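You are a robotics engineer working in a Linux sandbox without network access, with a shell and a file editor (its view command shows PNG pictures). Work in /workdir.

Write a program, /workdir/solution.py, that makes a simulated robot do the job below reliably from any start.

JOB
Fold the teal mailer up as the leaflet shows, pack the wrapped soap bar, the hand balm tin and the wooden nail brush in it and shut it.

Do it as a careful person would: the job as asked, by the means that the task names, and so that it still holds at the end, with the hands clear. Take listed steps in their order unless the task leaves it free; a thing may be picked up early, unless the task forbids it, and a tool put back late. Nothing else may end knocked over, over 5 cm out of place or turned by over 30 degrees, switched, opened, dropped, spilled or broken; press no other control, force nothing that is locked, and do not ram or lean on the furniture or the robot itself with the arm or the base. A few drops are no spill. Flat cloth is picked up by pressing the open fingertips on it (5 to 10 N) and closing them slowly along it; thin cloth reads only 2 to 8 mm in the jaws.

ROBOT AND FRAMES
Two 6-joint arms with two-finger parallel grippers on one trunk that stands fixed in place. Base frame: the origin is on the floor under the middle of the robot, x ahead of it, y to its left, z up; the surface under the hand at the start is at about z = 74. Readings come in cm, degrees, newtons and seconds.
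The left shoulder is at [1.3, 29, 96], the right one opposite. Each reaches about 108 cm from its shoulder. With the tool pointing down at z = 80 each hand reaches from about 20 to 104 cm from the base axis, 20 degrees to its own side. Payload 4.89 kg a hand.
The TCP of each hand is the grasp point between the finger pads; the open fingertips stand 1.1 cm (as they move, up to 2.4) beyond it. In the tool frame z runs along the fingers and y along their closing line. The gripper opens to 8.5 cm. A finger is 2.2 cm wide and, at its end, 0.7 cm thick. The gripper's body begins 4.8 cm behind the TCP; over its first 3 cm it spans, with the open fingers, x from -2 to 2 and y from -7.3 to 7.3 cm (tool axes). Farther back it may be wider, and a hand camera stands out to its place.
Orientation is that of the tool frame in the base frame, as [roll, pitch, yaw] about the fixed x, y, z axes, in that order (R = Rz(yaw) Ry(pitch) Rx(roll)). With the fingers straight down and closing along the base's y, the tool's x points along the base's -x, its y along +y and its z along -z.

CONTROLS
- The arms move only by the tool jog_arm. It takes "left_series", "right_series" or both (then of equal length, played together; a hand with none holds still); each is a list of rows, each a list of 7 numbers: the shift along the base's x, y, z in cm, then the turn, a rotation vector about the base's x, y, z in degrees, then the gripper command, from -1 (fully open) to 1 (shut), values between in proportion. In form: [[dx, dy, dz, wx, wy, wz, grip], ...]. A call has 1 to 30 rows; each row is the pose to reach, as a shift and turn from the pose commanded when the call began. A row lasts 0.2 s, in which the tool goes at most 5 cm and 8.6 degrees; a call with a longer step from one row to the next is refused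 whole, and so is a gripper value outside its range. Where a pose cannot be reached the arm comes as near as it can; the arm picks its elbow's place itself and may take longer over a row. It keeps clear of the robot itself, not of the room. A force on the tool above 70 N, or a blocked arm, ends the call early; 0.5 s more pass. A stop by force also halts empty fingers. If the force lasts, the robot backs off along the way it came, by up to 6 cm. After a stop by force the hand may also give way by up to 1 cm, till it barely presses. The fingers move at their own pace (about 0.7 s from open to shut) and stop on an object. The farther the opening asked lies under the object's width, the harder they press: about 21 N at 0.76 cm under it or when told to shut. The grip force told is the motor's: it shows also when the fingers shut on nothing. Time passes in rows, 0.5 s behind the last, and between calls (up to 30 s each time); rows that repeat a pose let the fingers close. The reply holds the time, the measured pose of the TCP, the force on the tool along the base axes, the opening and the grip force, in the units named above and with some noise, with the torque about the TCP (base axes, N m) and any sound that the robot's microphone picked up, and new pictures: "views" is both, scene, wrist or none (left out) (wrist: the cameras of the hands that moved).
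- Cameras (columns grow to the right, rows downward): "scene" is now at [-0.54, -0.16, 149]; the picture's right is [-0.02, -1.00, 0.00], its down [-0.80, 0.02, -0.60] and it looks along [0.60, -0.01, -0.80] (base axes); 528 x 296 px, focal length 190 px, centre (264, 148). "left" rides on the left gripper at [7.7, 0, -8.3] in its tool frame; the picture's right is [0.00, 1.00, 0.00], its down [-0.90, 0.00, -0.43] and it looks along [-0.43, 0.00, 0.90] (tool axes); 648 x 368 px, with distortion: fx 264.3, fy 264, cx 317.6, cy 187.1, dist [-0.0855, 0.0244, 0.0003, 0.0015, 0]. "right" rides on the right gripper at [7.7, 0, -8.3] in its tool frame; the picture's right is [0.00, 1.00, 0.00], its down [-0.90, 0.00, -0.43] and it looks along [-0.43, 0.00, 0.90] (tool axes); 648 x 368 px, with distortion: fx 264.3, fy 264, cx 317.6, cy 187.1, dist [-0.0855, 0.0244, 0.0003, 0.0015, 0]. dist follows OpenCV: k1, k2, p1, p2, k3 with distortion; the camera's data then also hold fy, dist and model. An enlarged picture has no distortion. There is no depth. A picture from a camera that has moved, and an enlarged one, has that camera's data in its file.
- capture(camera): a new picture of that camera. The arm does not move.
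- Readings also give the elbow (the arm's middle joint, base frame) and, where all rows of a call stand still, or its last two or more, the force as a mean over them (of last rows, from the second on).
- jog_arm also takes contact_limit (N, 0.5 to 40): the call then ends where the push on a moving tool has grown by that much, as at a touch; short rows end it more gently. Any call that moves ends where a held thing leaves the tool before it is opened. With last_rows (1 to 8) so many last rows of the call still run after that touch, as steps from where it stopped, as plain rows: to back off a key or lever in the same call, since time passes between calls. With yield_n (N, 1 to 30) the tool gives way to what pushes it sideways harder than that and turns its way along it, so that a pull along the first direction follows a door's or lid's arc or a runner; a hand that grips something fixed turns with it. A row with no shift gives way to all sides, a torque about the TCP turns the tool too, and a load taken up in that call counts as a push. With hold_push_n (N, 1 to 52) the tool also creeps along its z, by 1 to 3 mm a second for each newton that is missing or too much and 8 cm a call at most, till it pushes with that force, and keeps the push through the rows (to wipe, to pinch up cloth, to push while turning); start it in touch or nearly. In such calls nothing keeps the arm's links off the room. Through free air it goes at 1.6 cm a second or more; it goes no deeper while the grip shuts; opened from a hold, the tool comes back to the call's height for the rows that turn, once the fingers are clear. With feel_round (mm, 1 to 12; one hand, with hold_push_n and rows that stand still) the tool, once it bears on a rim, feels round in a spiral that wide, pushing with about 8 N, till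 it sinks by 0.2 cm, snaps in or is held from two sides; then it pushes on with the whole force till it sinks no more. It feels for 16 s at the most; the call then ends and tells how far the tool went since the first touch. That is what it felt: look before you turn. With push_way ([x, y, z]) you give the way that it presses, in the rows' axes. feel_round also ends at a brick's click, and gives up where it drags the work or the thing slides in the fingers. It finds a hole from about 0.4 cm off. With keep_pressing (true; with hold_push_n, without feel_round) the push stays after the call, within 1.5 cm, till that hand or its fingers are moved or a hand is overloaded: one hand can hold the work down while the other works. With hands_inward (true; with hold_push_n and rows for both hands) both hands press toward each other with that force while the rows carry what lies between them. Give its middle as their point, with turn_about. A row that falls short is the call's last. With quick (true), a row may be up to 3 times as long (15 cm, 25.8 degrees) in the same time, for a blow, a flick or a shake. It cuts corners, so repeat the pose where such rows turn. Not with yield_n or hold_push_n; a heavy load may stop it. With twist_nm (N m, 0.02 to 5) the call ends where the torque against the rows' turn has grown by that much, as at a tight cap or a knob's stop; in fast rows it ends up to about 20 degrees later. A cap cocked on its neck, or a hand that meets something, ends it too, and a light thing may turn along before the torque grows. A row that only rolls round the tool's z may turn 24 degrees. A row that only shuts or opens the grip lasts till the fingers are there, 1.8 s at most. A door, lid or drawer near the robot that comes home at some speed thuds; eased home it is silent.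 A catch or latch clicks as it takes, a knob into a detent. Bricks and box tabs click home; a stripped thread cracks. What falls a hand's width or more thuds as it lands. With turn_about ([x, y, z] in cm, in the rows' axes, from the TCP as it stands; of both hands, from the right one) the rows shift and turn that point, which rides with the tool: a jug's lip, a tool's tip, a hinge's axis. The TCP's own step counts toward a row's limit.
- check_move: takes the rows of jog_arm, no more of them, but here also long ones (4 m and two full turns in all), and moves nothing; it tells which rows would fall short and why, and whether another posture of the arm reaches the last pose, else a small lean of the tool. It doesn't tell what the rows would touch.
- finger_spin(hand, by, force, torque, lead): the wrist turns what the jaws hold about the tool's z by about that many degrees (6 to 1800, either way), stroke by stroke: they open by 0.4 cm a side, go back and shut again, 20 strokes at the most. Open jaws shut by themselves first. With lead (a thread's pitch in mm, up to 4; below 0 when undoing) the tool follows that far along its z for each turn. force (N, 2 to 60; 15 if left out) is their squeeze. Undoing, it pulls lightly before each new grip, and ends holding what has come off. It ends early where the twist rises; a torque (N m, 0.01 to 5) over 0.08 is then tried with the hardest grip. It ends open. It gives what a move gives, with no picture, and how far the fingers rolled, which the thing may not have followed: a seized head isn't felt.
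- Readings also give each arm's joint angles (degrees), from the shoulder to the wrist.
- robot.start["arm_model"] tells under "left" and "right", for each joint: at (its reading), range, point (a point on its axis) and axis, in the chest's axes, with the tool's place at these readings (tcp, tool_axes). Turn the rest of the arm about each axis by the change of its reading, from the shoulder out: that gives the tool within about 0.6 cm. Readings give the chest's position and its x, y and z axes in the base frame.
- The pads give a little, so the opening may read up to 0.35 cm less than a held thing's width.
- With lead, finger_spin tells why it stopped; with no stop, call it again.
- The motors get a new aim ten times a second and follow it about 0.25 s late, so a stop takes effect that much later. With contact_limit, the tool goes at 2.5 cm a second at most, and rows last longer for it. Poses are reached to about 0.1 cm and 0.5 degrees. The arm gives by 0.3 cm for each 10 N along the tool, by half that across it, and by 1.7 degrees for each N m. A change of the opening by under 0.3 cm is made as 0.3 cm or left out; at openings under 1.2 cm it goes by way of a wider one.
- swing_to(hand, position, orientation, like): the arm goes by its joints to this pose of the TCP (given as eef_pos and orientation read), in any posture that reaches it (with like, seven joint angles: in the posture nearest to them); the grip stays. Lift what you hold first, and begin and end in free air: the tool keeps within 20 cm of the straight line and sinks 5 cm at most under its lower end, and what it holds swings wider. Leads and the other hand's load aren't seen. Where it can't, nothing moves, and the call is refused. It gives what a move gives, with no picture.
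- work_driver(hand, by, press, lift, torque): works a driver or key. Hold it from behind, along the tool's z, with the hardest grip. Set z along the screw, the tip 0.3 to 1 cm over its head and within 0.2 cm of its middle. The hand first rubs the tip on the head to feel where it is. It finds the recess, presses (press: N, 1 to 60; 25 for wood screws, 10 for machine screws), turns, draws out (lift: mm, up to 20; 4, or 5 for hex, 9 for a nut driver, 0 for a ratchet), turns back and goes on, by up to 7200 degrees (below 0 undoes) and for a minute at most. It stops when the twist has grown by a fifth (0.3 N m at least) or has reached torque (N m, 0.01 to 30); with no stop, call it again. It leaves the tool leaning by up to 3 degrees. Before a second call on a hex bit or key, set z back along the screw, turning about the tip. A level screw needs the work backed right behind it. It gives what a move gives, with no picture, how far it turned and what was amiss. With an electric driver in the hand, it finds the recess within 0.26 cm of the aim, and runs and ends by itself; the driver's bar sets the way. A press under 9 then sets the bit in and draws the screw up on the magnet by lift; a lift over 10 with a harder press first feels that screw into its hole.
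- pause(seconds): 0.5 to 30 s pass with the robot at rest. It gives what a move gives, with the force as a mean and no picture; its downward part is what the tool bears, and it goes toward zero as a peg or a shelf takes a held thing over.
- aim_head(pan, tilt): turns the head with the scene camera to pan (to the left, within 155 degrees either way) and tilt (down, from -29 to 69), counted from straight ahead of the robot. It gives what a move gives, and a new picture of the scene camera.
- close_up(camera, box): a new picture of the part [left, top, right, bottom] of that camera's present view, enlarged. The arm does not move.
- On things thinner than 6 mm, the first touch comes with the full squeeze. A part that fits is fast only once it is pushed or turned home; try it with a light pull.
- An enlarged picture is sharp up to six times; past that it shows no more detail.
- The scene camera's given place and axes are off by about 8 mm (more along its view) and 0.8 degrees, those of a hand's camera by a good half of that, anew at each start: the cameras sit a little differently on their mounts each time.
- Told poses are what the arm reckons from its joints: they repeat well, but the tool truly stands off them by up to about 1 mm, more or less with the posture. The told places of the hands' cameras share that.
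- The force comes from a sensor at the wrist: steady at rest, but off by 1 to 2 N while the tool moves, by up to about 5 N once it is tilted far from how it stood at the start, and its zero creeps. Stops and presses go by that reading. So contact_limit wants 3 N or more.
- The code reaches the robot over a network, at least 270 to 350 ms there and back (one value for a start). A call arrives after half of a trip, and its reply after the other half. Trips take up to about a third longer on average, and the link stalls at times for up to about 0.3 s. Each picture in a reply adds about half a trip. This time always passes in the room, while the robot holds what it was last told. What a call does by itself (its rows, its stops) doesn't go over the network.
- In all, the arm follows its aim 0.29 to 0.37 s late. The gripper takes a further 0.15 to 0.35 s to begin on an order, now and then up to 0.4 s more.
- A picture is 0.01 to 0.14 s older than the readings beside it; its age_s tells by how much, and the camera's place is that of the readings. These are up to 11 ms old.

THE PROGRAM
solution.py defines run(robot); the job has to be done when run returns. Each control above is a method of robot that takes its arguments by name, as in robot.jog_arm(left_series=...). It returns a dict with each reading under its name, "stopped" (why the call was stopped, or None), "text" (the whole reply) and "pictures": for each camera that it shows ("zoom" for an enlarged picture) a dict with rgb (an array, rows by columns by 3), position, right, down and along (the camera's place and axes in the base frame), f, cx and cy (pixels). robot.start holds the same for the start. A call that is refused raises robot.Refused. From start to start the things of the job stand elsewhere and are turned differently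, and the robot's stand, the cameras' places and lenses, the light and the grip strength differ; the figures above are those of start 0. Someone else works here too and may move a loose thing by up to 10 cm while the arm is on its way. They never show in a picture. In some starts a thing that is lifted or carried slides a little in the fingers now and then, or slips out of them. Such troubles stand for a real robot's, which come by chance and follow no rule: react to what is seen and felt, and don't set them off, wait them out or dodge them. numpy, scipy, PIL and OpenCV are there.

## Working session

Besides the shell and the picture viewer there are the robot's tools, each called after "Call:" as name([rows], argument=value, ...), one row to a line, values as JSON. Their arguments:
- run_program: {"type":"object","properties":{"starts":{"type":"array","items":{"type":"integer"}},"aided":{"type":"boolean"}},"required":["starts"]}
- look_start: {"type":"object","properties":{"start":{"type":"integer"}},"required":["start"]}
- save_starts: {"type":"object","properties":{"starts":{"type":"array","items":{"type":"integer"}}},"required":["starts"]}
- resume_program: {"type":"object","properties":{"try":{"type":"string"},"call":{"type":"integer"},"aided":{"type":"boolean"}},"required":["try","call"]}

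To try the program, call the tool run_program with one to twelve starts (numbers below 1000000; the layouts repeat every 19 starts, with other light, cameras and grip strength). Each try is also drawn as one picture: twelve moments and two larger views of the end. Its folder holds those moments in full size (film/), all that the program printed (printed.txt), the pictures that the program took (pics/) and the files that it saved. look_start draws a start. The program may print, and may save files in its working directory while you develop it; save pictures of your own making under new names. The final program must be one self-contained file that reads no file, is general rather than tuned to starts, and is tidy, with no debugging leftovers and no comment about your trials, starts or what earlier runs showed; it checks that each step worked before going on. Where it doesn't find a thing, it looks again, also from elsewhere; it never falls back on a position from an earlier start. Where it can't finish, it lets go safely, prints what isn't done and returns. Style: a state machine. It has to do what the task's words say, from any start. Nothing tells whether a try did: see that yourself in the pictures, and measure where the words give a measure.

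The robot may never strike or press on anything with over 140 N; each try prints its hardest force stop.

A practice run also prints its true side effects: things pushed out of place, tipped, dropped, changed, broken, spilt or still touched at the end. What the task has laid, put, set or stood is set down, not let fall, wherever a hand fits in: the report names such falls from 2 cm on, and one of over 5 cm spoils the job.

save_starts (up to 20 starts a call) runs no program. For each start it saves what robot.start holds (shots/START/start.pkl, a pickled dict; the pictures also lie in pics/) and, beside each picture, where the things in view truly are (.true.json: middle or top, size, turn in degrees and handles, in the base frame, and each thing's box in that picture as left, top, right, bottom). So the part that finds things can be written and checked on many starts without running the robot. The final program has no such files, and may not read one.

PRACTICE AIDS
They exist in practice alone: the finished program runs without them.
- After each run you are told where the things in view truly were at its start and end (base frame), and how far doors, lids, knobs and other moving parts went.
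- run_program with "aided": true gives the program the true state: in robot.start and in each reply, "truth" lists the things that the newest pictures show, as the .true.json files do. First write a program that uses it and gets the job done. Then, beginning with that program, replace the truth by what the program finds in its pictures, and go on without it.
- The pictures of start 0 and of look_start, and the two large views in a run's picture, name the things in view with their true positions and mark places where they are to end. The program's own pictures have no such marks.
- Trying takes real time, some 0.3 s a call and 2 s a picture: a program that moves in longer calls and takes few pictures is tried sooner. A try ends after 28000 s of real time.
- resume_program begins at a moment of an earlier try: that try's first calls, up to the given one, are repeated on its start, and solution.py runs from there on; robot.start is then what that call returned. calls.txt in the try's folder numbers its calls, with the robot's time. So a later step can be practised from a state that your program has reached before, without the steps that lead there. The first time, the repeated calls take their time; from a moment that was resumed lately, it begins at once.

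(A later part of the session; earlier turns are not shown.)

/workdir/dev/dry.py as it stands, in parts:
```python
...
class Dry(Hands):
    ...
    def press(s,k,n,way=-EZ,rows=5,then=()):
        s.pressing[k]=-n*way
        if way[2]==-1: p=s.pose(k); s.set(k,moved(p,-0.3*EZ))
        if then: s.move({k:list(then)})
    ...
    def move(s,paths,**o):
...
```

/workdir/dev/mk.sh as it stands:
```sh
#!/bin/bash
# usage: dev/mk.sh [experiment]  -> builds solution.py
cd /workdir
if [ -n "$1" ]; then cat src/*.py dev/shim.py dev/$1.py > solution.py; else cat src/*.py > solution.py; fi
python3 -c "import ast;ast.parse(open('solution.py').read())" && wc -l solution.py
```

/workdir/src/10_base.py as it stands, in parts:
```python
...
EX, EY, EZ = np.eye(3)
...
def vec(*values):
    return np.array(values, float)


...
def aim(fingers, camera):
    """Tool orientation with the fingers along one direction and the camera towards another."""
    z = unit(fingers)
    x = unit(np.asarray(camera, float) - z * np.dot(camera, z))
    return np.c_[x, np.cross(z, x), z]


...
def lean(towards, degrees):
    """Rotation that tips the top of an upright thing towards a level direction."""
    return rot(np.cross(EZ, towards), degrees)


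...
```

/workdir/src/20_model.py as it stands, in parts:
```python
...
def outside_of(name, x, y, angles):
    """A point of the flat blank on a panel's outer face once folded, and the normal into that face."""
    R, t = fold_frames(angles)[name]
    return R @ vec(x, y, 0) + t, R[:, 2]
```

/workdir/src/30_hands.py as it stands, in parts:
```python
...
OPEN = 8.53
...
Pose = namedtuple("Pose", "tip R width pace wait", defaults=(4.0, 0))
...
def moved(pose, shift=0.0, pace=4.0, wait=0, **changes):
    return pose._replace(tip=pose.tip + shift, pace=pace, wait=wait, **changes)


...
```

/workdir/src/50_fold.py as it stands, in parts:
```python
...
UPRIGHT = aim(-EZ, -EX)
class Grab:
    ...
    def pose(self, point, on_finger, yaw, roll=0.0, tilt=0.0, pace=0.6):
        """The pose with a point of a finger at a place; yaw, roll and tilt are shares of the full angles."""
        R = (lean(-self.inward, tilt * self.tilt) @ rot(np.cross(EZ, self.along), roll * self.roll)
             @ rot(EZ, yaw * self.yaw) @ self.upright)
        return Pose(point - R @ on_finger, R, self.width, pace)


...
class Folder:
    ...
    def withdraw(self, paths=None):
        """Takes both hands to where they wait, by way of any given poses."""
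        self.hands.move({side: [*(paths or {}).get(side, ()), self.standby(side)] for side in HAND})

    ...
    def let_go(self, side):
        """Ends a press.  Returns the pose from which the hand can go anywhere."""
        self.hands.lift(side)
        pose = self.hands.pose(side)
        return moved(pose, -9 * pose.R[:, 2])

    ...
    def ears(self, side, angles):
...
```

```bash
cd /workdir && cat src/50_fold.py dev/shim.py dev/x1.py
```

```text
# ---------------------------------------------------------------- folding

OVERFOLD = 138.0
DWELL = 3.0


def leaning(side, degrees):
    """A hand that leans out to its own side, its camera uppermost, its fingers spread along X."""
    return lean(side * EY, degrees) @ aim(-EZ, -side * EY)


UPRIGHT = aim(-EZ, -EX)


class Grab:
    """Where and how a hand meets the edge of a flat flap.

    edge: the point for the first fingertip; along: the way from it to the second one;
    rise: how far the first one lifts the edge; drift: how the edge shifts while it is raised.
    """

    def __init__(self, edge, inward, along, upright, width, rise, drift, tilt):
        self.edge, self.inward, self.along, self.upright = edge, inward, along, upright
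        self.width, self.rise, self.drift, self.tilt = width, rise, drift, tilt
        span = width + PAD_Y
        face, towards = np.sign(upright[:, 0] @ inward), np.sign(upright[:, 1] @ along)
        self.yaw = np.degrees(0.4 / span) * np.sign(np.cross(EZ, along) @ inward)
        self.roll = np.degrees(np.arcsin((rise - 0.1) / span))
        self.first = vec(face * PAD_X, -towards * span / 2, 0)
        self.second = vec(face * PAD_X, towards * span / 2, 0.1 - rise)
        self.hover = self.pose(edge - 0.9 * inward + 0.7 * EZ, self.first, -1)

    def pose(self, point, on_finger, yaw, roll=0.0, tilt=0.0, pace=0.6):
        """The pose with a point of a finger at a place; yaw, roll and tilt are shares of the full angles."""
        R = (lean(-self.inward, tilt * self.tilt) @ rot(np.cross(EZ, self.along), roll * self.roll)
             @ rot(EZ, yaw * self.yaw) @ self.upright)
        return Pose(point - R @ on_finger, R, self.width, pace)


def swung(pose, contact, hinge, degrees, with_hand=False, pace=1.5):
    """The pose in which a point of contact has been carried round a hinge of the flat blank."""
    panel = PANELS[hinge]
    turn = rot(np.cross(panel.outward, EZ), degrees)
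    arrived = panel.hinge + turn @ (contact - panel.hinge)
    if not with_hand:
        turn = np.eye(3)
    return Pose(arrived + turn @ (pose.tip - contact), turn @ pose.R, pose.width, pace)


def on_card(side, x, y, outward, backward=0.0):
    """The pose in which shut fingers stand on flat card."""
    return touching(vec(x, y, CARD), -EZ, lean(EX, backward) @ leaning(side, outward), 0.0)


class Folder:
    """The two-handed moves that fold the mailer.  All poses are in the box frame."""

    def __init__(self, hands):
        self.hands = hands

    def standby(self, side):
        return Pose(vec(-6, side * 27, 20), UPRIGHT, 0.0)

    def withdraw(self, paths=None):
        """Takes both hands to where they wait, by way of any given poses."""
        self.hands.move({side: [*(paths or {}).get(side, ()), self.standby(side)] for side in HAND})

    def hold_down(self, side, spot, newtons, other=()):
        """Presses on a spot, while the other hand goes through some poses, and checks that it bears on the card."""
        hands = self.hands
        paths = {side: [moved(spot, -11 * spot.R[:, 2]), moved(spot, 0.3 * EZ, wait=1)], -side: other}
        hands.move({hand: path for hand, path in paths.items() if path})
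        hands.press(side, newtons, rows=7)
        height = hands.measured(side).tip[2] - spot.tip[2]
        print('      hold',height,hands.force(side))
        if not -1.2 < height < 0.6 or hands.force(side)[2] < 0.5 * newtons:
            raise Setback(f"the holding hand presses with {hands.force(side)[2]:.0f} N at {height:.1f} cm")

    def let_go(self, side):
        """Ends a press.  Returns the pose from which the hand can go anywhere."""
        self.hands.lift(side)
        pose = self.hands.pose(side)
        return moved(pose, -9 * pose.R[:, 2])

    def get_under(self, side, grab, newtons=6.0):
        """Gets both fingertips under the edge of a flap that lies flat.

        The first fingertip is set against the cut edge and lifts it a little by friction as
        the hand rolls; the second one, still on the table, then takes the edge on its face.
        Returns the pose at the end and the point at which the edge rests on the fingers.
        """
        hands = self.hands

        def now():
            pose = hands.measured(side)
            return pose.tip + pose.R @ grab.first

        if not hands.feel(side, -1.6 * EZ):
            raise Setback("the table was not felt beside the flap")
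        hands.move({side: [grab.pose(grab.edge - 0.25 * grab.inward + (now()[2] + 0.04) * EZ, grab.first, -1, pace=0.3)]})
        hands.press(side, newtons, grab.inward, 8)
        start = now()
        print('      edge felt at',start-grab.edge,hands.force(side),hands.force(-side))
        if abs((start - grab.edge) @ grab.inward) > 1.2:
            raise Setback("the flap's edge was not felt")
        start += 0.12 * grab.inward
        roll = [grab.pose(start + k * grab.rise * EZ, grab.first, -1, k, pace=0.5) for k in (0, 0.33, 0.66, 1)]
        level = grab.pose(start + grab.rise * EZ, grab.first, 0, 1)
        taken = level.tip + level.R @ grab.second + 0.05 * grab.inward
        tilting = [grab.pose(taken + k * 1.7 * EZ + k * (0.4 + 0.6 * k) * grab.drift * grab.inward, grab.second, 1, 1, k)
                   for k in (0, 0.5, 1)]
        raised = taken + 1.9 * EZ + (grab.drift + 0.9) * grab.inward
        last = grab.pose(raised, grab.second, 0, 0, 1)
        hands.move({side: roll + [level] + tilting + [last]})
        return last

    def arc(self, panel, x, y, states, R, width, pace=2.0):
        """Poses that push on a point of a panel's outer face through a list of fold states."""
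        return [touching(*outside_of(panel, x, y, angles), R, width, pace) for angles in states]

    def overfold(self, side, arc, seconds=DWELL):
        self.hands.move({side: arc})
        self.hands.call("pause", seconds=seconds)

    def front_wall(self):
        hands = self.hands
        grab = Grab(vec(-FRONT_X, -3.6, 0), EX, EY, UPRIGHT, 6.6, 1.1, 0.6, 38)
        self.hold_down(RIGHT, on_card(RIGHT, 2.5, -1, 20, 25), 36, [moved(grab.hover, 10 * EZ), moved(grab.hover, wait=1)])
        under = self.get_under(LEFT, grab, 10.0)
        DBG('under')
        arc = self.arc("front", -11.7, 0, [{"front": a} for a in np.linspace(45, OVERFOLD - 3, 8)], under.R, under.width)
        hands.move({LEFT: arc})
        hands.press(LEFT, 11, outside_of("front", 0, 0, {"front": OVERFOLD})[1], 14)
        DBG('over')
        back = arc[::-1][:7]
        hands.move({LEFT: back + [moved(back[-1], vec(-2, 0, 8))]})
        self.withdraw({RIGHT: [self.let_go(RIGHT)]})

    def back_wall(self):
        hands = self.hands
        grab = Grab(vec(19.6, WING_END, 0), -EY, EX, leaning(LEFT, 0), 2.6, 1.1, 0.7, 48)
        self.hold_down(RIGHT, on_card(RIGHT, -0.4, -3, 35), 46, [moved(grab.hover, 12 * EZ), moved(grab.hover, wait=1)])
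        under = self.get_under(LEFT, grab, 7.0)
        DBG('under')
        crease = vec(21.0, LID_Y + 1.3, 1.1)
        rise = []
        for angle in (5, 12, 20, 32, 44, 56, 68, 80):
            R = rot(under.R[:, 0], -0.55 * angle) @ under.R
            rise.append(swung(Pose(crease - PAD_X * R[:, 0], R, 1.0), crease, "back", angle, True, 1.2))
        hands.move({LEFT: rise})
        DBG('rise')
        R = lean(EX, 15) @ leaning(LEFT, 45)
        behind = lean(EX, 15) @ leaning(LEFT, 35)
        over = [self.arc("lid", x, y, [{"back": a}], turn, 0.0, 3.0)[0] for a, x, y, turn in
                ((22, 21, 19, R), (22, 21, 9, R), (42, 21, 8.5, R), (58, 20.5, 8.5, R), (75, 20, 8, R), (90, 19, 8, behind),
                 (105, 17.5, 7, behind), (120, 16.5, 7, behind), (132, 16, 7, behind), (OVERFOLD + 2, 16, 7, behind))]
        hands.move({LEFT: rise[::-1][:6] + [moved(rise[2], 8 * EY)]})
        DBG('free')
        hands.lift(RIGHT)
        self.hold_down(RIGHT, on_card(RIGHT, 0, -20.5, 40), 24, over[:1])
        self.overfold(LEFT, over[1:])
        DBG('over')
        hands.move({LEFT: over[::-1][:7] + [moved(over[3], vec(2, 14, 2))]})
        self.withdraw({RIGHT: [self.let_go(RIGHT)]})

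    def on_base(self, side):
        """Where a hand holds the base down between the walls, its camera out of the other hand's way."""
        return touching(vec(-0.3, side * 4, CARD), -EZ, lean(side * EY, 15) @ aim(-EZ, side * EY), 0.0)

    def ears(self, side, angles):
        hands = self.hands
        R = lean(-EX, 20) @ lean(side * EY, 45) @ UPRIGHT
        arcs = [self.arc((wall + " ear", side), x, side * 15.0,
                         [{**angles, (wall + " ear", side): a} for a in (-22, *np.linspace(10, OVERFOLD - 3, 7))], R, 0.0)
                for wall, x in (("front", -10.0), ("back", 10.0))]
        outside = [moved(arc[0], vec(0, side * 6, 2)) for arc in arcs]
        self.hold_down(-side, self.on_base(-side), 24, [moved(outside[0], 9 * EZ), outside[0]])
        for arc, out in zip(arcs, outside):
            self.overfold(side, [out] + arc)
            DBG('ear over')
            hands.move({side: [arc[-2], arc[-3], arc[-4], moved(arc[-4], side * 7 * EY)]})
        self.withdraw({side: [moved(hands.pose(side), vec(-3, side * 2, 8))], -side: [self.let_go(-side)]})

    def side_wall(self, side):
        hands = self.hands
        outer, top, inner = ((name, side) for name in ("outer", "top", "inner"))
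        grab = Grab(vec(-3.6, side * 24.4, 0), -side * EY, EX, leaning(side, 0), 6.6, 1.2, 0.45, 48)
        self.hold_down(-side, self.on_base(-side), 34, [moved(grab.hover, 12 * EZ), moved(grab.hover, wait=1)])
        under = self.get_under(side, grab, 7.0)
        DBG('under')
        contact = vec(-1.5, side * 22.6, 0)
        arc = [Pose(outside_of(inner, *contact[:2], {outer: a})[0] - PAD_X * under.R[:, 0], under.R, 2.0, 1.2)
               for a in (16, 24, 33, 42)]
        arc += self.arc(inner, *contact[:2], [{outer: a} for a in (55, 70, 85)], under.R, 2.0)
        hands.move({side: arc})
        DBG('up')
        hands.move({side: arc[:2:-1] + [moved(arc[3], vec(0, side * 5, 1))]})
        DBG('free')
        self.withdraw({-side: [self.let_go(-side)]})

    def square_walls(self, side, other):
        """Draws the front and back wall upright by pressing on the two ears of one side and closing the fingers."""
        hands = self.hands
        spot = Pose(vec(0, side * 11.3, 6.9), aim(-EZ, side * EY), 7.6)
        hands.move({side: [moved(spot, 8 * EZ), moved(spot, 0.5 * EZ, wait=1)], -side: other})
        DBG('above ears')
        hands.press(side, 6, rows=6)
        DBG('on ears')
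        on = hands.pose(side)
        hands.press(side, 6, rows=0, then=[moved(on, vec(0, 0, -0.2 * k), width=7.6 - k, wait=1) for k in (1, 2, 3, 4)])
        DBG('drawn')
        hands.press(side, 20, rows=6)
        DBG('held')

    def roll_side(self, side):
        hands = self.hands
        outer, top, inner = ((name, side) for name in ("outer", "top", "inner"))

        def turned(tilt):
            return lean(-EX, 10) @ lean(side * EY, tilt) @ UPRIGHT

        def pushing(angles, pace=1.5):
            R = turned(48)
            point, _ = outside_of(inner, -0.5, side * 22.0, angles)
            return Pose(point + R[:, 1] * np.sign(R[1, 1]) * side * (OPEN / 2 + 0.2), R, OPEN, pace)

        def straddle(tilt, width, z, pace=1.0, wait=0):
            R = turned(tilt)
            return Pose(vec(-0.3, side * 11.0, z) - side * R[:, 1] * np.sign(R[1, 1]) * width / 2, R, width, pace, wait)

        start = pushing({outer: 45})
        start = moved(start, vec(0, side * 2.0, 0))
        self.square_walls(-side, [moved(start, vec(0, side * 3, 8)), moved(start, vec(0, side * 2, 0))])
        hands.move({side: [start] + [pushing({outer: a}) for a in (60, 75, 88)]
                    + [pushing({outer: 90, top: a / 2, inner: a / 2}) for a in (25, 50, 75)]})
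        DBG('rolled')
        hands.move({side: [straddle(46, 7.0, 2.4), straddle(40, 5.8, 2.5), straddle(30, 4.6, 2.5, wait=1)]})
        DBG('half')
        hands.move({side: [straddle(20, 3.4, 2.4, wait=1), straddle(10, 2.2, 2.2, wait=1)]})
        DBG('nearly')
        pinch = straddle(0, 1.0, 2.0, wait=2)
        hands.move({side: [pinch, moved(pinch, width=0.0, wait=6)]})
        DBG('squeezed')
        hands.move({side: [moved(pinch, width=3.5, wait=3), moved(pinch, -8 * pinch.R[:, 2], width=3.5)]})
        DBG('released')
        self.withdraw({-side: [self.let_go(-side)]})

# ---------------------------------------------------------------- dev shim (truth)
np.set_printoptions(precision=2,suppress=True,linewidth=200)
def tname(n):
    if isinstance(n,tuple): return 'teal mailer '+HAND[n[1]]+' '+{'wing':'lid wing','outer':'outer wall','top':'wall top','inner':'inner wall'}.get(n[0],n[0])
    return 'teal mailer '+{'front':'front wall','back':'back wall','tuck':'tuck flap'}.get(n,n)
def short(n): return (n[0].replace('front ','f').replace('back ','b')+'LR'[n[1]<0]) if isinstance(n,tuple) else n
class Dev:
    def __init__(s,robot):
        s.n=0; s.T={}; s.robot=robot; s.Refused=robot.Refused; s.start=robot.start; s.take(robot.start); s.sc=robot.start.get('pictures',{}).get('scene')
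    def take(s,r):
        s.new={t['name']:t for t in r.get('truth') or []}; s.T.update(s.new); s.r=r
    def __getattr__(s,name):
        def f(**kw):
            s.n+=1; r=getattr(s.robot,name)(**kw); s.take(r)
            for l in r['text'].split('\n'):
                if any(k in l.lower() for k in('click','sound','heard','thud','short')): print('      #',s.n,l[:200])
            if r.get('stopped') and 'contact_limit' not in kw: print('      #',s.n,'STOP',r['stopped'])
            return r
        return f
    def angles(s): return {n:s.new[tname(n)]['now'] for n in HINGES if tname(n) in s.new}
    def snap(s,H,tag='',at=(3,0,6),half=30,cams=()):
        if s.sc is None: s.sc=H.call('capture',camera='scene')['pictures']['scene']
        p=s.sc; o=H.origin if H.origin[2] else np.array([*s.T['teal mailer']['centre'][:2],74])
        d=o+H.axes@np.array(at,float)-p['position']; z=d@p['along']; u=p['cx']+p['f']*(d@p['right'])/z; v=p['cy']+p['f']*(d@p['down'])/z; k=half*p['f']/z
        H.call('close_up',camera='scene',box=[int(u-k),int(v-k*.56),int(u+k),int(v+k*.56)]); N=s.new
        for c in cams: H.call('capture',camera=c); N.update(s.new)
        s.new=N; s.say(H,tag)
    def say(s,H,tag=''):
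        m=s.new.get('teal mailer')
        print(f"[{s.n} t={H.reply.get('time',0):.0f}] {tag}",*[f"{'LR'[k<0]} {np.round(H.measured(k).tip,1)} F{np.round(H.force(k),0)} w{H.opening(k):.1f}" for k in HAND])
        if m: print('      ',' '.join(f'{short(n)}={a:.0f}' for n,a in s.angles().items() if abs(a)>0.6),m['centre'],m['yaw'],m['tilt'])
    def frame(s,H):
        m=s.T['teal mailer']; c=np.array(m['centre'][:2]); hd=m['yaw']+90
        a,b=s.T.get(tname(('outer',1))),s.T.get(tname(('outer',-1)))
        if a and b:
            d=np.array(a['pivot'])-b['pivot']; h2=np.degrees(np.arctan2(-d[0],d[1]))
            if abs(wrap(h2-hd))<1: hd=np.clip(hd+wrap(h2-hd),hd-.5,hd+.5)
        H.use_frame([*c,73.93],hd)
def run(robot):
    global DBG
    D=Dev(robot); H=Hands(D); H.width={LEFT:2.0,RIGHT:0.0}; D.snap(H); D.frame(H); F=Folder(H)
    DBG=lambda tag='',**k: D.snap(H,tag,cams=['left'],half=22)
    p=H.pose(LEFT); H.move({LEFT:[moved(p,vec(0,4,-1)),moved(p,vec(0,8,-3)),moved(p,vec(0,13,-2))]}); F.withdraw({RIGHT:[F.let_go(RIGHT)]})
    DBG('start')
    F.roll_side(LEFT); DBG('L wall')
```

```bash
cd /workdir && cat runs/036_start12/printed.txt && cat dev/mont.py && python3 dev/mont.py last zoom 0:6 3 1.2
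```

```text
[2 t=201]  L [51.6 15.4 85. ] F[ 0.  1. -0.] w2.0 R [53.2 -0.1 74.4] F[-7. -5. 34.] w0.0
       front=75 back=72 fearL=86 bearL=86 wingL=23 outerL=80 topL=7 innerL=6 fearR=78 bearR=77 [53.5, 2.9, 74.1] -88.0 0
[7 t=211] start L [-5.9 27.  19.9] F[ 1.  0. -0.] w0.0 R [ -6. -27.  20.] F[-0.  0. -0.] w0.0
       fearL=78 wingL=23 outerL=40 topL=1 innerL=1 fearR=78 bearR=77 [53.5, 2.9, 74.1] -88.0 0
[10 t=217] above ears L [ 0.1 25.8  4.7] F[-0. -0.  0.] w8.5 R [  0.  -11.2   7.4] F[-1. -0.  0.] w7.6
       front=75 back=72 outerL=40 topL=1 innerL=1 fearR=78 bearR=77 [53.5, 2.9, 74.1] -88.0 0
[13 t=220] on ears L [ 0.1 25.8  4.7] F[ 0. -1.  0.] w8.5 R [  0.  -11.2   6.8] F[-1. -1.  3.] w7.6
       front=75 back=73 outerL=40 topL=1 innerL=1 fearR=78 bearR=77 [53.5, 2.9, 74.1] -88.0 0
[16 t=230] drawn L [ 0.1 25.8  4.7] F[ 0. -1.  0.] w8.5 R [  0.  -11.2   5.8] F[-1. -1.  6.] w3.5
       front=88 back=89 outerL=33 topL=1 innerL=1 fearR=77 bearR=77 [53.5, 2.9, 74.1] -88.0 0
[19 t=234] held L [ 0.1 25.8  4.7] F[ 0. -1.  0.] w8.5 R [  0.2 -11.2   5.4] F[-2. -1. 16.] w3.7
       front=92 back=92 outerL=1 topL=1 innerL=1 fearR=78 bearR=78 [53.5, 2.9, 74.2] -88.0 0
[22 t=240] rolled L [0.2 9.6 5.1] F[ 0. -0. -0.] w8.5 R [  0.1 -11.2   4.2] F[-2. -1. 20.] w3.9
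       fearL=83 bearL=82 wingL=23 topL=1 fearR=78 bearR=77 [53.5, 2.9, 74.2] -88.0 0
[25 t=243] half L [-0.4  9.   3.7] F[-0. -0.  0.] w4.6 R [  0.1 -11.2   4.2] F[-1. -2. 20.] w4.0
       fearL=91 bearL=91 wingL=23 outerL=11 topL=1 innerL=1 fearR=78 bearR=78 [53.5, 2.9, 74.2] -88.0 0
[28 t=246] nearly L [-0.3  9.9  2.4] F[-0. -0.  1.] w2.2 R [  0.1 -11.2   4.2] F[-1. -1. 20.] w4.0
       fearL=91 bearL=91 wingL=23 outerL=11 topL=1 innerL=1 fearR=78 bearR=78 [53.5, 2.9, 74.2] -88.0 0
[31 t=252] squeezed L [-0.3 10.5  2. ] F[-0. -1.  1.] w0.3 R [  0.1 -11.2   4.2] F[-1. -1. 20.] w4.0
       fearL=90 bearL=90 wingL=23 outerL=11 topL=1 innerL=1 fearR=78 bearR=78 [53.5, 2.9, 74.2] -88.0 0
[34 t=256] released L [-1.6 10.5  9.9] F[ 0. -0.  0.] w3.5 R [  0.1 -11.2   4.2] F[-1. -0. 19.] w3.9
       fearL=90 bearL=90 wingL=23 outerL=11 topL=1 fearR=78 bearR=77 [53.5, 2.9, 74.2] -88.0 0
      # 35 STOP stopped in row 4 (right hand): the held thing left the tool; the commanded pose is now the measured one
[39 t=265] L wall L [-6. 27. 20.] F[-0. -0.  0.] w0.0 R [ -5.9 -27.   20. ] F[-0. -0. -0.] w0.0
       fearL=78 wingL=23 outerL=11 topL=1 innerL=1 fearR=75 bearR=74 [53.5, 3.0, 74.1] -88.0 0
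import sys,glob,os
from PIL import Image,ImageDraw
run=sorted(glob.glob('/workdir/runs/*'),key=os.path.getmtime)[-1] if sys.argv[1]=='last' else glob.glob('/workdir/runs/'+sys.argv[1]+'*')[0]
pat=sys.argv[2] if len(sys.argv)>2 else 'zoom'
fs=[f for f in sorted(glob.glob(run+'/pics/*.png')) if any(p in os.path.basename(f) for p in pat.split(','))]
if len(sys.argv)>3: fs=eval('fs['+sys.argv[3]+']')
cols=int(sys.argv[4]) if len(sys.argv)>4 else 3
sc=float(sys.argv[5]) if len(sys.argv)>5 else 1
w,h=int(528*sc),int(296*sc)
M=Image.new('RGB',(w*cols,h*((len(fs)+cols-1)//cols)))
for i,f in enumerate(fs):
    im=Image.open(f).convert('RGB').resize((w,h),Image.LANCZOS).point(lambda v:255*(v/255)**0.7); ImageDraw.Draw(im).text((3,3),os.path.basename(f),fill='yellow'); M.paste(im,(i%cols*w,i//cols*h))
M.save('/workdir/dev/m.png'); print(run,len(fs))
/workdir/runs/036_start12 6
```

View /workdir/dev/m.png

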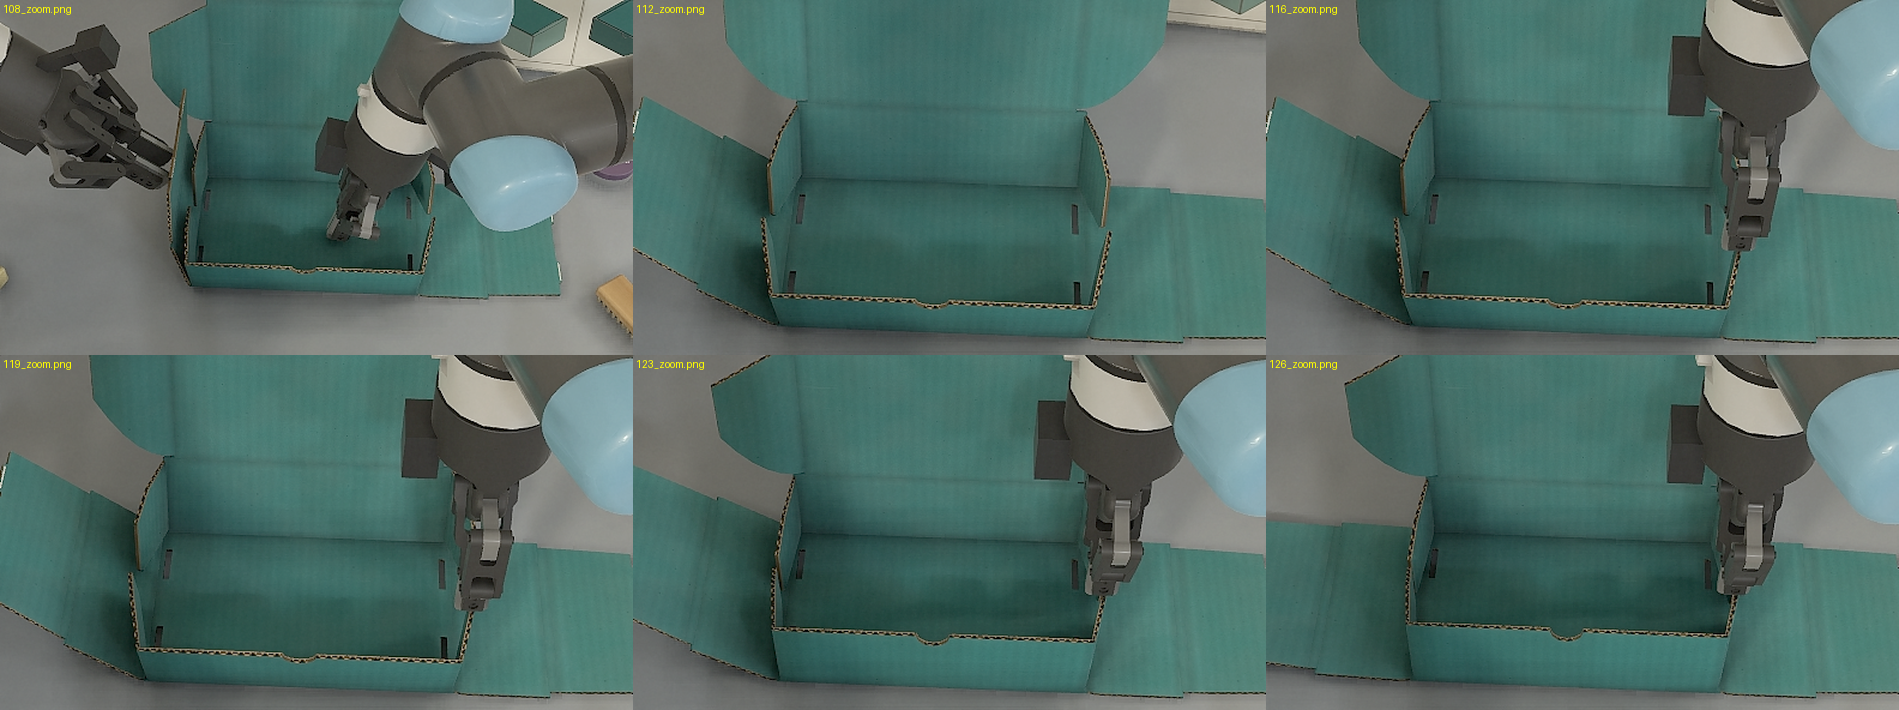

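```bash
cd /workdir
python3 - <<'E'
s=open('src/50_fold.py').read()
i=s.index('    def square_walls')
s=s[:i]+'''    def bear_on_ears(self, side, other):
        """Holds the box by pressing on the top corners of one side's two ears."""
        spot = Pose(vec(0, side * 11.3, 6.9), aim(-EZ, side * EY), 8.4)
        self.hands.move({side: [moved(spot, 8 * EZ), moved(spot, 0.4 * EZ, wait=1)], -side: other})
        self.hands.press(side, 9, rows=7)

    def draw_walls(self, side):
        """Draws the front and back wall upright by closing the fingers that bear on their ears."""
        on = self.hands.pose(side)
        self.hands.press(side, 9, rows=0, then=[moved(on, vec(0, 0, -0.2 * k), width=8.4 - 1.2 * k, wait=1) for k in (1, 2, 3)])

    def roll_side(self, side):
        hands = self.hands
        outer, top, inner = ((name, side) for name in ("outer", "top", "inner"))

        def turned(tilt):
            return lean(-EX, 10) @ lean(side * EY, tilt) @ UPRIGHT

        def pushing(angles, pace=1.5):
            R = turned(48)
            point, _ = outside_of(inner, -0.5, side * 22.0, angles)
            return Pose(point + R[:, 1] * np.sign(R[1, 1]) * side * (OPEN / 2 + 0.2), R, OPEN, pace)

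        def straddle(tilt, width, z, pace=1.0, wait=0):
            R = turned(tilt)
            return Pose(vec(-0.3, side * 11.0, z) - side * R[:, 1] * np.sign(R[1, 1]) * width / 2, R, width, pace, wait)

        start = pushing({outer: 45})
        start = moved(start, vec(0, side * 2.0, 0))
        self.bear_on_ears(-side, [moved(start, vec(0, side * 3, 8)), moved(start, vec(0, side * 2, 0))])
        DBG('on ears')
        hands.move({side: [start] + [pushing({outer: a}) for a in (60, 75, 90)] + [pushing({outer: 90, top: 5, inner: 5})]})
        DBG('upright')
        self.draw_walls(-side)
        DBG('drawn')
        hands.move({side: [pushing({outer: 90, top: a / 2, inner: a / 2}) for a in (25, 50, 75)]})
        DBG('rolled')
        hands.move({side: [straddle(46, 7.0, 2.4), straddle(40, 5.8, 2.5), straddle(30, 4.6, 2.5, wait=1)]})
        DBG('half')
        hands.move({side: [straddle(20, 3.4, 2.4, wait=1), straddle(10, 2.2, 2.2, wait=1)]})
        DBG('nearly')
        pinch = straddle(0, 1.0, 2.0, wait=2)
        hands.move({side: [pinch, moved(pinch, width=0.0, wait=6)]})
        DBG('squeezed')
        hands.move({side: [moved(pinch, width=3.5, wait=3), moved(pinch, -8 * pinch.R[:, 2], width=3.5)]})
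        DBG('released')
        self.withdraw({-side: [self.let_go(-side)]})
'''
open('src/50_fold.py','w').write(s)
E
dev/mk.sh x1
```

```text
568 solution.py
```

Call:
resume_program(try="034_start12", call=77, aided=true)

```text
start 12: the program crashed; ended at 229 s after 15 calls; force stops 0; side effects: gift box left inner is still touched; picture: runs/037_start12/film.png
truly, at the start (base frame, cm): teal mailer middle [53.2, 3.0, 74.1], turned -87.0 degrees; wrapped soap bar middle [43.5, 34.6, 75.0], turned -22.0 degrees; teal mailer inside top [53.6, 3.0, 74.3], turned -87.0 degrees; hand balm tin middle [64.5, -27.9, 74.9], turned 95.0 degrees; wooden nail brush middle [45.6, -28.2, 75.0], turned -145.0 degrees; teal mailer left inner wall middle [52.1, 24.2, 74.1], turned to 0.0 degrees (shut 90.0, open 0.0); teal mailer left wall top middle [52.2, 20.7, 74.1], turned to 0.0 degrees (shut 90.0, open 0.0); teal mailer left back ear middle [62.2, 17.0, 74.1], turned to 0.0 degrees (shut 90.0, open 0.0); teal mailer left outer wall middle [52.4, 17.1, 74.1], turned to 0.0 degrees (shut 90.0, open 0.0); teal mailer left lid wing middle [72.3, 16.2, 74.1], turned to 0.0 degrees (shut 90.0, open 0.0); teal mailer left front ear middle [42.7, 16.0, 74.1], turned to -0.0 degrees (shut 90.0, open 0.0); teal mailer right inner wall middle [54.3, -18.2, 74.1], turned to 0.0 degrees (shut 90.0, open 0.0); leaflet middle [87.0, -32.5, 87.3], turned -94.0 degrees; teal mailer right wall top middle [54.1, -14.7, 74.1], turned to 0.0 degrees (shut 90.0, open 0.0); teal mailer back wall middle [63.1, 3.5, 74.1], turned to -0.0 degrees (shut 90.0, open 0.0); teal mailer right outer wall middle [53.9, -11.1, 74.1], turned to 0.0 degrees (shut 90.0, open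 0.0)
truly, at the end (base frame, cm): teal mailer middle [54.3, -4.6, 74.2], turned -86.0 degrees; wrapped soap bar middle [43.5, 34.6, 75.0], turned -22.0 degrees; teal mailer inside top [54.7, -4.6, 74.3], turned -86.0 degrees; hand balm tin middle [64.5, -27.9, 74.9], turned 95.0 degrees; wooden nail brush middle [45.6, -28.2, 75.0], turned -145.0 degrees; teal mailer left inner wall middle [53.3, 11.4, 83.1], turned to 3.5 degrees (shut 90.0, open 0.0); teal mailer left wall top middle [53.4, 9.9, 79.9], turned to 4.5 degrees (shut 90.0, open 0.0); teal mailer front wall middle [47.1, -5.1, 77.3], turned to 79.0 degrees (shut 90.0, open 0.0); teal mailer right front ear middle [50.7, -16.0, 77.8], turned to 77.8 degrees (shut 90.0, open 0.0); teal mailer right back ear middle [59.6, -15.4, 77.9], turned to 77.0 degrees (shut 90.0, open 0.0); teal mailer back wall middle [61.7, -4.1, 77.3], turned to 76.1 degrees (shut 90.0, open 0.0); teal mailer left outer wall middle [53.5, 8.0, 76.9], turned to 56.9 degrees (shut 90.0, open 0.0); teal mailer right outer wall middle [55.2, -18.6, 74.2], turned to 0.6 degrees (shut 90.0, open 0.0); teal mailer left back ear middle [58.1, 6.8, 77.9], turned to 78.9 degrees (shut 90.0, open 0.0); teal mailer left front ear middle [49.3, 6.1, 77.8], turned to 80.7 degrees (shut 90.0, open 0.0); teal mailer lid middle [64.2, -3.9, 86.7], turned to -1.3 degrees (shut 90.0, open 0.0)
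truly, parts that move: teal mailer left inner wall turns from 90 (shut) to 0 (open) degrees: 0 at the start, 0 to 6.5 on the way, 3.5 at the end; teal mailer left wall top turns from 90 (shut) to 0 (open) degrees: 0 at the start, 0 to 7.2 on the way, 4.5 at the end; teal mailer left back ear turns from 90 (shut) to 0 (open) degrees: 0 at the start, 0 to 86 on the way, 78.9 at the end; teal mailer left outer wall turns from 90 (shut) to 0 (open) degrees: 0 at the start, 0 to 80.2 on the way, 56.9 at the end; teal mailer left lid wing turns from 90 (shut) to 0 (open) degrees: 0 at the start, 0 to 22.7 on the way, 22.7 at the end; teal mailer left front ear turns from 90 (shut) to 0 (open) degrees: -0 at the start, -0 to 86.4 on the way, 80.7 at the end; teal mailer right inner wall turns from 90 (shut) to 0 (open) degrees: 0 at the start, 0 to 0.2 on the way, 0.2 at the end; teal mailer right wall top turns from 90 (shut) to 0 (open) degrees: 0 at the start, -0.3 to 0 on the way, -0.3 at the end
[2 t=201]  L [51.6 15.4 85. ] F[ 0.  1. -0.] w2.0 R [53.2 -0.1 74.4] F[-7. -5. 34.] w0.0
       front=75 back=72 fearL=86 bearL=86 wingL=23 outerL=80 topL=7 innerL=6 fearR=78 bearR=77 [53.5, 2.9, 74.1] -88.0 0
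[7 t=211] start L [-5.9 27.  19.9] F[1. 0. 0.] w0.0 R [ -6. -27.  20.] F[-1.  0.  0.] w0.0
       fearL=78 bearL=78 wingL=23 outerL=40 topL=1 innerL=1 fearR=78 [53.5, 2.9, 74.1] -88.0 0
[11 t=220] on ears L [ 0.1 25.8  4.6] F[-0. -1.  0.] w8.5 R [  0.  -11.3   6.6] F[-0. -1.  5.] w8.5
       front=83 back=80 outerL=37 topL=1 innerL=1 fearR=77 bearR=76 [53.5, 2.9, 74.1] -88.0 0
[14 t=224] upright L [ 0.2 13.2  8. ] F[ 0.  0. -0.] w8.5 R [ -0.  -11.3   5.1] F[-1. -0. -1.] w8.4
       front=79 back=76 lid=-1 fearL=81 bearL=79 outerL=57 topL=4 innerL=4 fearR=78 bearR=77 [54.3, -4.6, 74.2] -86.0 0
Traceback (most recent call last):
  File "solution.py", line 568, in run
    F.roll_side(LEFT); DBG('L wall')
    ~~~~~~~~~~~^^^^^^
  File "solution.py", line 509, in roll_side
    self.draw_walls(-side)
    ~~~~~~~~~~~~~~~^^^^^^^
  File "solution.py", line 485, in draw_walls
    self.hands.press(side, 9, rows=0, then=[moved(on, vec(0, 0, -0.2 * k), width=8.4 - 1.2 * k, wait=1) for k in (1, 2, 3)])
    ~~~~~~~~~~~~~~~~^^^^^^^^^^^^^^^^^^^^^^^^^^^^^^^^^^^^^^^^^^^^^^^^^^^^^^^^^^^^^^^^^^^^^^^^^^^^^^^^^^^^^^^^^^^^^^^^^^^^^^^^
  File "solution.py", line 261, in press
    self.move({side: [moved(self.pose(side), wait=rows), *then]}, hold_push_n=newtons, keep_pressing=True,
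    ~~~~~~~~~^^^^^^^^^^^^^^^^^^^^^^^^^^^^^^^^^^^^^^^^^^^^^^^^^^^^^^^^^^^^^^^^^^^^^^^^^^^^^^^^^^^^^^^^^^^^^
  File "solution.py", line 252, in move
    raise Setback(f"a move ended early: {stopped or 'out of reach'}")
<run_path>.Setback: a move ended early: out of reach
```

```bash
cd /workdir
cat runs/035_start12/printed.txt | cut -c1-200; grep -n "def roll_side" -A40 runs/035_start12/solution.py | head -70; cat dev/dry.py dev/t3.py
```

```text
[2 t=207]  L [52.   7.7 80.9] F[-0.  5. 17.] w2.0 R [53.3 -0.1 74.5] F[-6. -4. 34.] w0.0
       front=74 back=72 fearL=98 bearL=97 wingL=23 outerL=92 topL=18 innerL=86 fearR=78 bearR=77 [53.5, 2.9, 74.1] -88.0 0
[3 t=207]  L [-1.3  4.8  7. ] F[-0.  5. 17.] w2.0 R [-0.3 -3.   0.5] F[-7. -4. 34.] w0.0
       front=74 back=72 fearL=96 bearL=95 wingL=23 outerL=92 topL=18 innerL=87 fearR=78 bearR=77 [53.5, 2.9, 74.1] -88.0 0
front 74.1 [-7.5   0.04  3.37] [-6.6   0.01  0.17] []
back 72.5 [ 7.7  -0.05  3.37] [ 6.7  -0.02  0.17] []
lid 1.0 [10.6  -0.04 12.67] [ 8.7  -0.08  6.37] []
fearL 96.1 [-4.57 10.15  4.07] [-7.46 10.55  3.37] [array([-2.08,  9.87,  4.37])]
bearL 95.3 [ 4.83 10.15  4.07] [ 7.74 10.45  3.37] [array([2.32, 9.93, 4.47])]
wingL 22.7 [ 9.69 11.89 13.07] [10.52  9.66 12.47] [array([ 9.26, 14.11, 14.67])]
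outerL 91.9 [ 0.05 10.7   3.47] [ 0.05 10.8   0.17] []
topL 18.3 [ 0.04 10.5   7.07] [ 0.04 10.6   6.67] []
innerL 87.4 [0.04 7.3  6.37] [ 0.04 10.4   7.37] [array([0.06, 5.  , 5.67])]
fearR 77.8 [ -4.66 -11.15   4.07] [ -7.54 -10.46   3.37] [array([ -2.28, -11.63,   4.27])]
bearR 77.0 [  4.84 -11.16   4.07] [  7.66 -10.55   3.37] [array([  2.42, -11.68,   4.37])]
outerR 0.0 [  0.04 -14.11   0.27] [  0.05 -10.81   0.17] []
"""dry run of Folder stages: hand-hand gap, IK, clearance; active hinges are pushed kinematically"""
import sys; sys.path.insert(0,'/workdir/dev')
from chk import *
import chk
A=load(); globals().update({k:v for k,v in A.items() if not k.startswith('__')})
def sub(h): return [n for n in PANELS if n==h or (PANELS[n].parent and h in chain(n))]
def chain(n):
    o=[]
    while n: o.append(n); n=PANELS[n].parent
    return o
def sh(n): return (n[0].replace('front ','f').replace('back ','b')+'LR'[n[1]<0]) if isinstance(n,tuple) else n
def cp(p): return (p.tip-p.R[:,2]*reach(p.width),p.R,p.width)
class Dry(Hands):
    def __init__(s,angles,active=(),c=(53,5),limits={},start=None,quiet=False):
        s.origin,s.axes=np.zeros(3),np.eye(3); s.goal={}; s.width={}; s.ang=dict(angles); s.active=list(active); s.c=c; s.lim=limits; s.n=0; s.quiet=quiet
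        s.rest={h:angles.get(h,0) for h in active}; s.frames=[]; s.q={}; s.reply={}; s.pressing={}
        for k in HAND: s.set(k,(start or {}).get(k) or Folder(s).standby(k))
    def set(s,k,p): s.goal[k]=s._in_base(p); s.width[k]=p.width
    def resync(s,k): pass
    def measured(s,k): return s.pose(k)
    def opening(s,k): return s.width[k]
    def force(s,k): return s.pressing.get(k,np.zeros(3))
    def call(s,name,**kw): return {'stopped':None,'text':''}
    def press(s,k,n,way=-EZ,rows=5,then=()):
        s.pressing[k]=-n*way
        if way[2]==-1: p=s.pose(k); s.set(k,moved(p,-0.3*EZ))
        if then: s.move({k:list(then)})
    def feel(s,k,way,limit=3,pace=.25):
        p=s.pose(k)
        if way[2]<0 and p.tip[2]+way[2]<0: way=way*p.tip[2]/-way[2]
        s.move({k:[moved(p,way)]}); return True
    def pen(s,poses,h):
        F=fold_frames(s.ang); P=np.vstack([panel_pts(n)@F[n][0].T+F[n][1] for n in sub(h)]); best=(9,'')
        for p in poses:
            for n,c,R,hh in wboxes(p):
                best=min(best,(sdf_box(P,c,R,hh).min()-CARD/2,n))
        return best
    def move(s,paths,**o):
        s.n+=1
        steps={k:s._steps(k,[p._replace(pace=min(p.pace,1.0),wait=0) for p in path]) for k,path in paths.items()}
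        N=max(map(len,steps.values())); gap=(99,); low=arm=99; cl={}; qs={k:[] for k in paths}; bad=[]; push=set()
        for i in range(N):
            for k,st in steps.items(): s.set(k,st[min(i,len(st)-1)])
            P={k:cp(s.pose(k)) for k in HAND}
            for h in s.active:
                while s.ang.get(h,0)>s.rest[h]:
                    s.ang[h]-=1
                    if s.pen([P[k] for k in paths],h)[0]<0: s.ang[h]+=1; break
                a0=s.ang.get(h,0)
                while s.ang.get(h,0)<min(s.lim.get(h,140),a0+25):
                    d,part=s.pen([P[k] for k in paths],h)
                    if d>-0.12: break
                    s.ang[h]=s.ang.get(h,0)+1; push.add(part)
                s.rest[h]=max(s.rest[h],.6*(s.ang.get(h,0)-6.5))
                s.mx=getattr(s,'mx',{}); s.mx[h]=max(s.mx.get(h,0),s.ang.get(h,0))
            if np.linalg.norm(P[1][0]-P[-1][0])<45: gap=min(gap,hands_gap(P[1],P[-1]))
            C=card(s.ang)
            for k in HAND:
                for (part,pn),d in clear(P[k],s.ang,C=C).items():
                    if part in('pad','backing','follower') and (pn=='table' or pn=='base' or any(pn in sub(h) for h in s.active)) and d>-0.45: continue
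                    key=('LR'[k<0],pn); cl[key]=min(cl.get(key,(99,)),(round(d,1),part))
            for k in paths:
                q,ok=joints(HAND[k],P[k],s.c,s.q.get(k)); s.q[k]=q; qs[k].append(q); L=ARMS[HAND[k]].lim
                if not ok or (q<L[:,0]+3).any() or (q>L[:,1]-3).any(): bad.append((HAND[k],i,np.round(q)))
            SK={}
            for k in HAND:
                if k not in s.q: s.q[k]=joints(HAND[k],P[k],s.c)[0]
                SK[k]=skeleton(HAND[k],s.q[k],s.c)[2:]; low=min(low,SK[k][1:4,2].min())
                SK[k]=np.vstack([np.linspace(a,b,8) for a,b in zip(SK[k],SK[k][1:])])
            arm=min(arm,np.linalg.norm(SK[1][:,None]-SK[-1],axis=2).min())
            s.frames.append((dict(s.ang),[P[1],P[-1]],s.n))
        w=sorted(cl.items(),key=lambda e:e[1])[:5]
        if not s.quiet:
            print(f"m{s.n} f{len(s.frames)}",''.join('LR'[k<0] for k in paths),*(['gap',gap] if gap[0]<6 else []),*([f'LOW {low:.0f}'] if low<14 else []),*([f'ARMS {arm:.0f}'] if arm<22 else []),' '.join(f"{a}.{v[1]}/{sh(b)}={v[0]}" for (a,b),v in w if v[0]<1.5),'|',' '.join(f'{sh(h)}={s.ang.get(h,0):.0f}({s.mx[h]:.0f})' for h in s.active),*push,
              *[f"j5 {np.array(v)[:,4].min():.0f}..{np.array(v)[:,4].max():.0f} j6 {np.array(v)[:,5].min():.0f}..{np.array(v)[:,5].max():.0f}" for v in qs.values()], ('BAD',len(bad),bad[len(bad)//2]) if bad else '')
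        return False
    def show(s,idx,cols=3,**kw): sheet([render(s.frames[i][0],s.frames[i][1],**kw) for i in idx],cols)
A['DBG']=lambda *a,**k:None
def dry(angles,active,**kw):
    H=Dry(angles,active,**kw)
    def dbg(tag='',**k):
        if tag=='under': H.ang[H.active[0]]=35; H.move({s:[H.pose(s)] for s in HAND if abs(H.pose(s).tip[2]-1.8)<1})
    A['DBG']=dbg
    return H,Folder(H)
from dry import *
an={'front':86,'back':86,'lid':1,('wing',1):23,('outer',1):47,('front ear',-1):78,('back ear',-1):78,('front ear',1):90,('back ear',1):90}
H,F=dry(an,[('outer',1),('top',1),('inner',1)],limits={('outer',1):90,('top',1):90}); F.roll_side(1)
n=len(H.frames); H.show(np.linspace(35,n-45,12).astype(int),4,eye=(-70,15,15),at=(0,8,6),f=700,size=(400,300))
```

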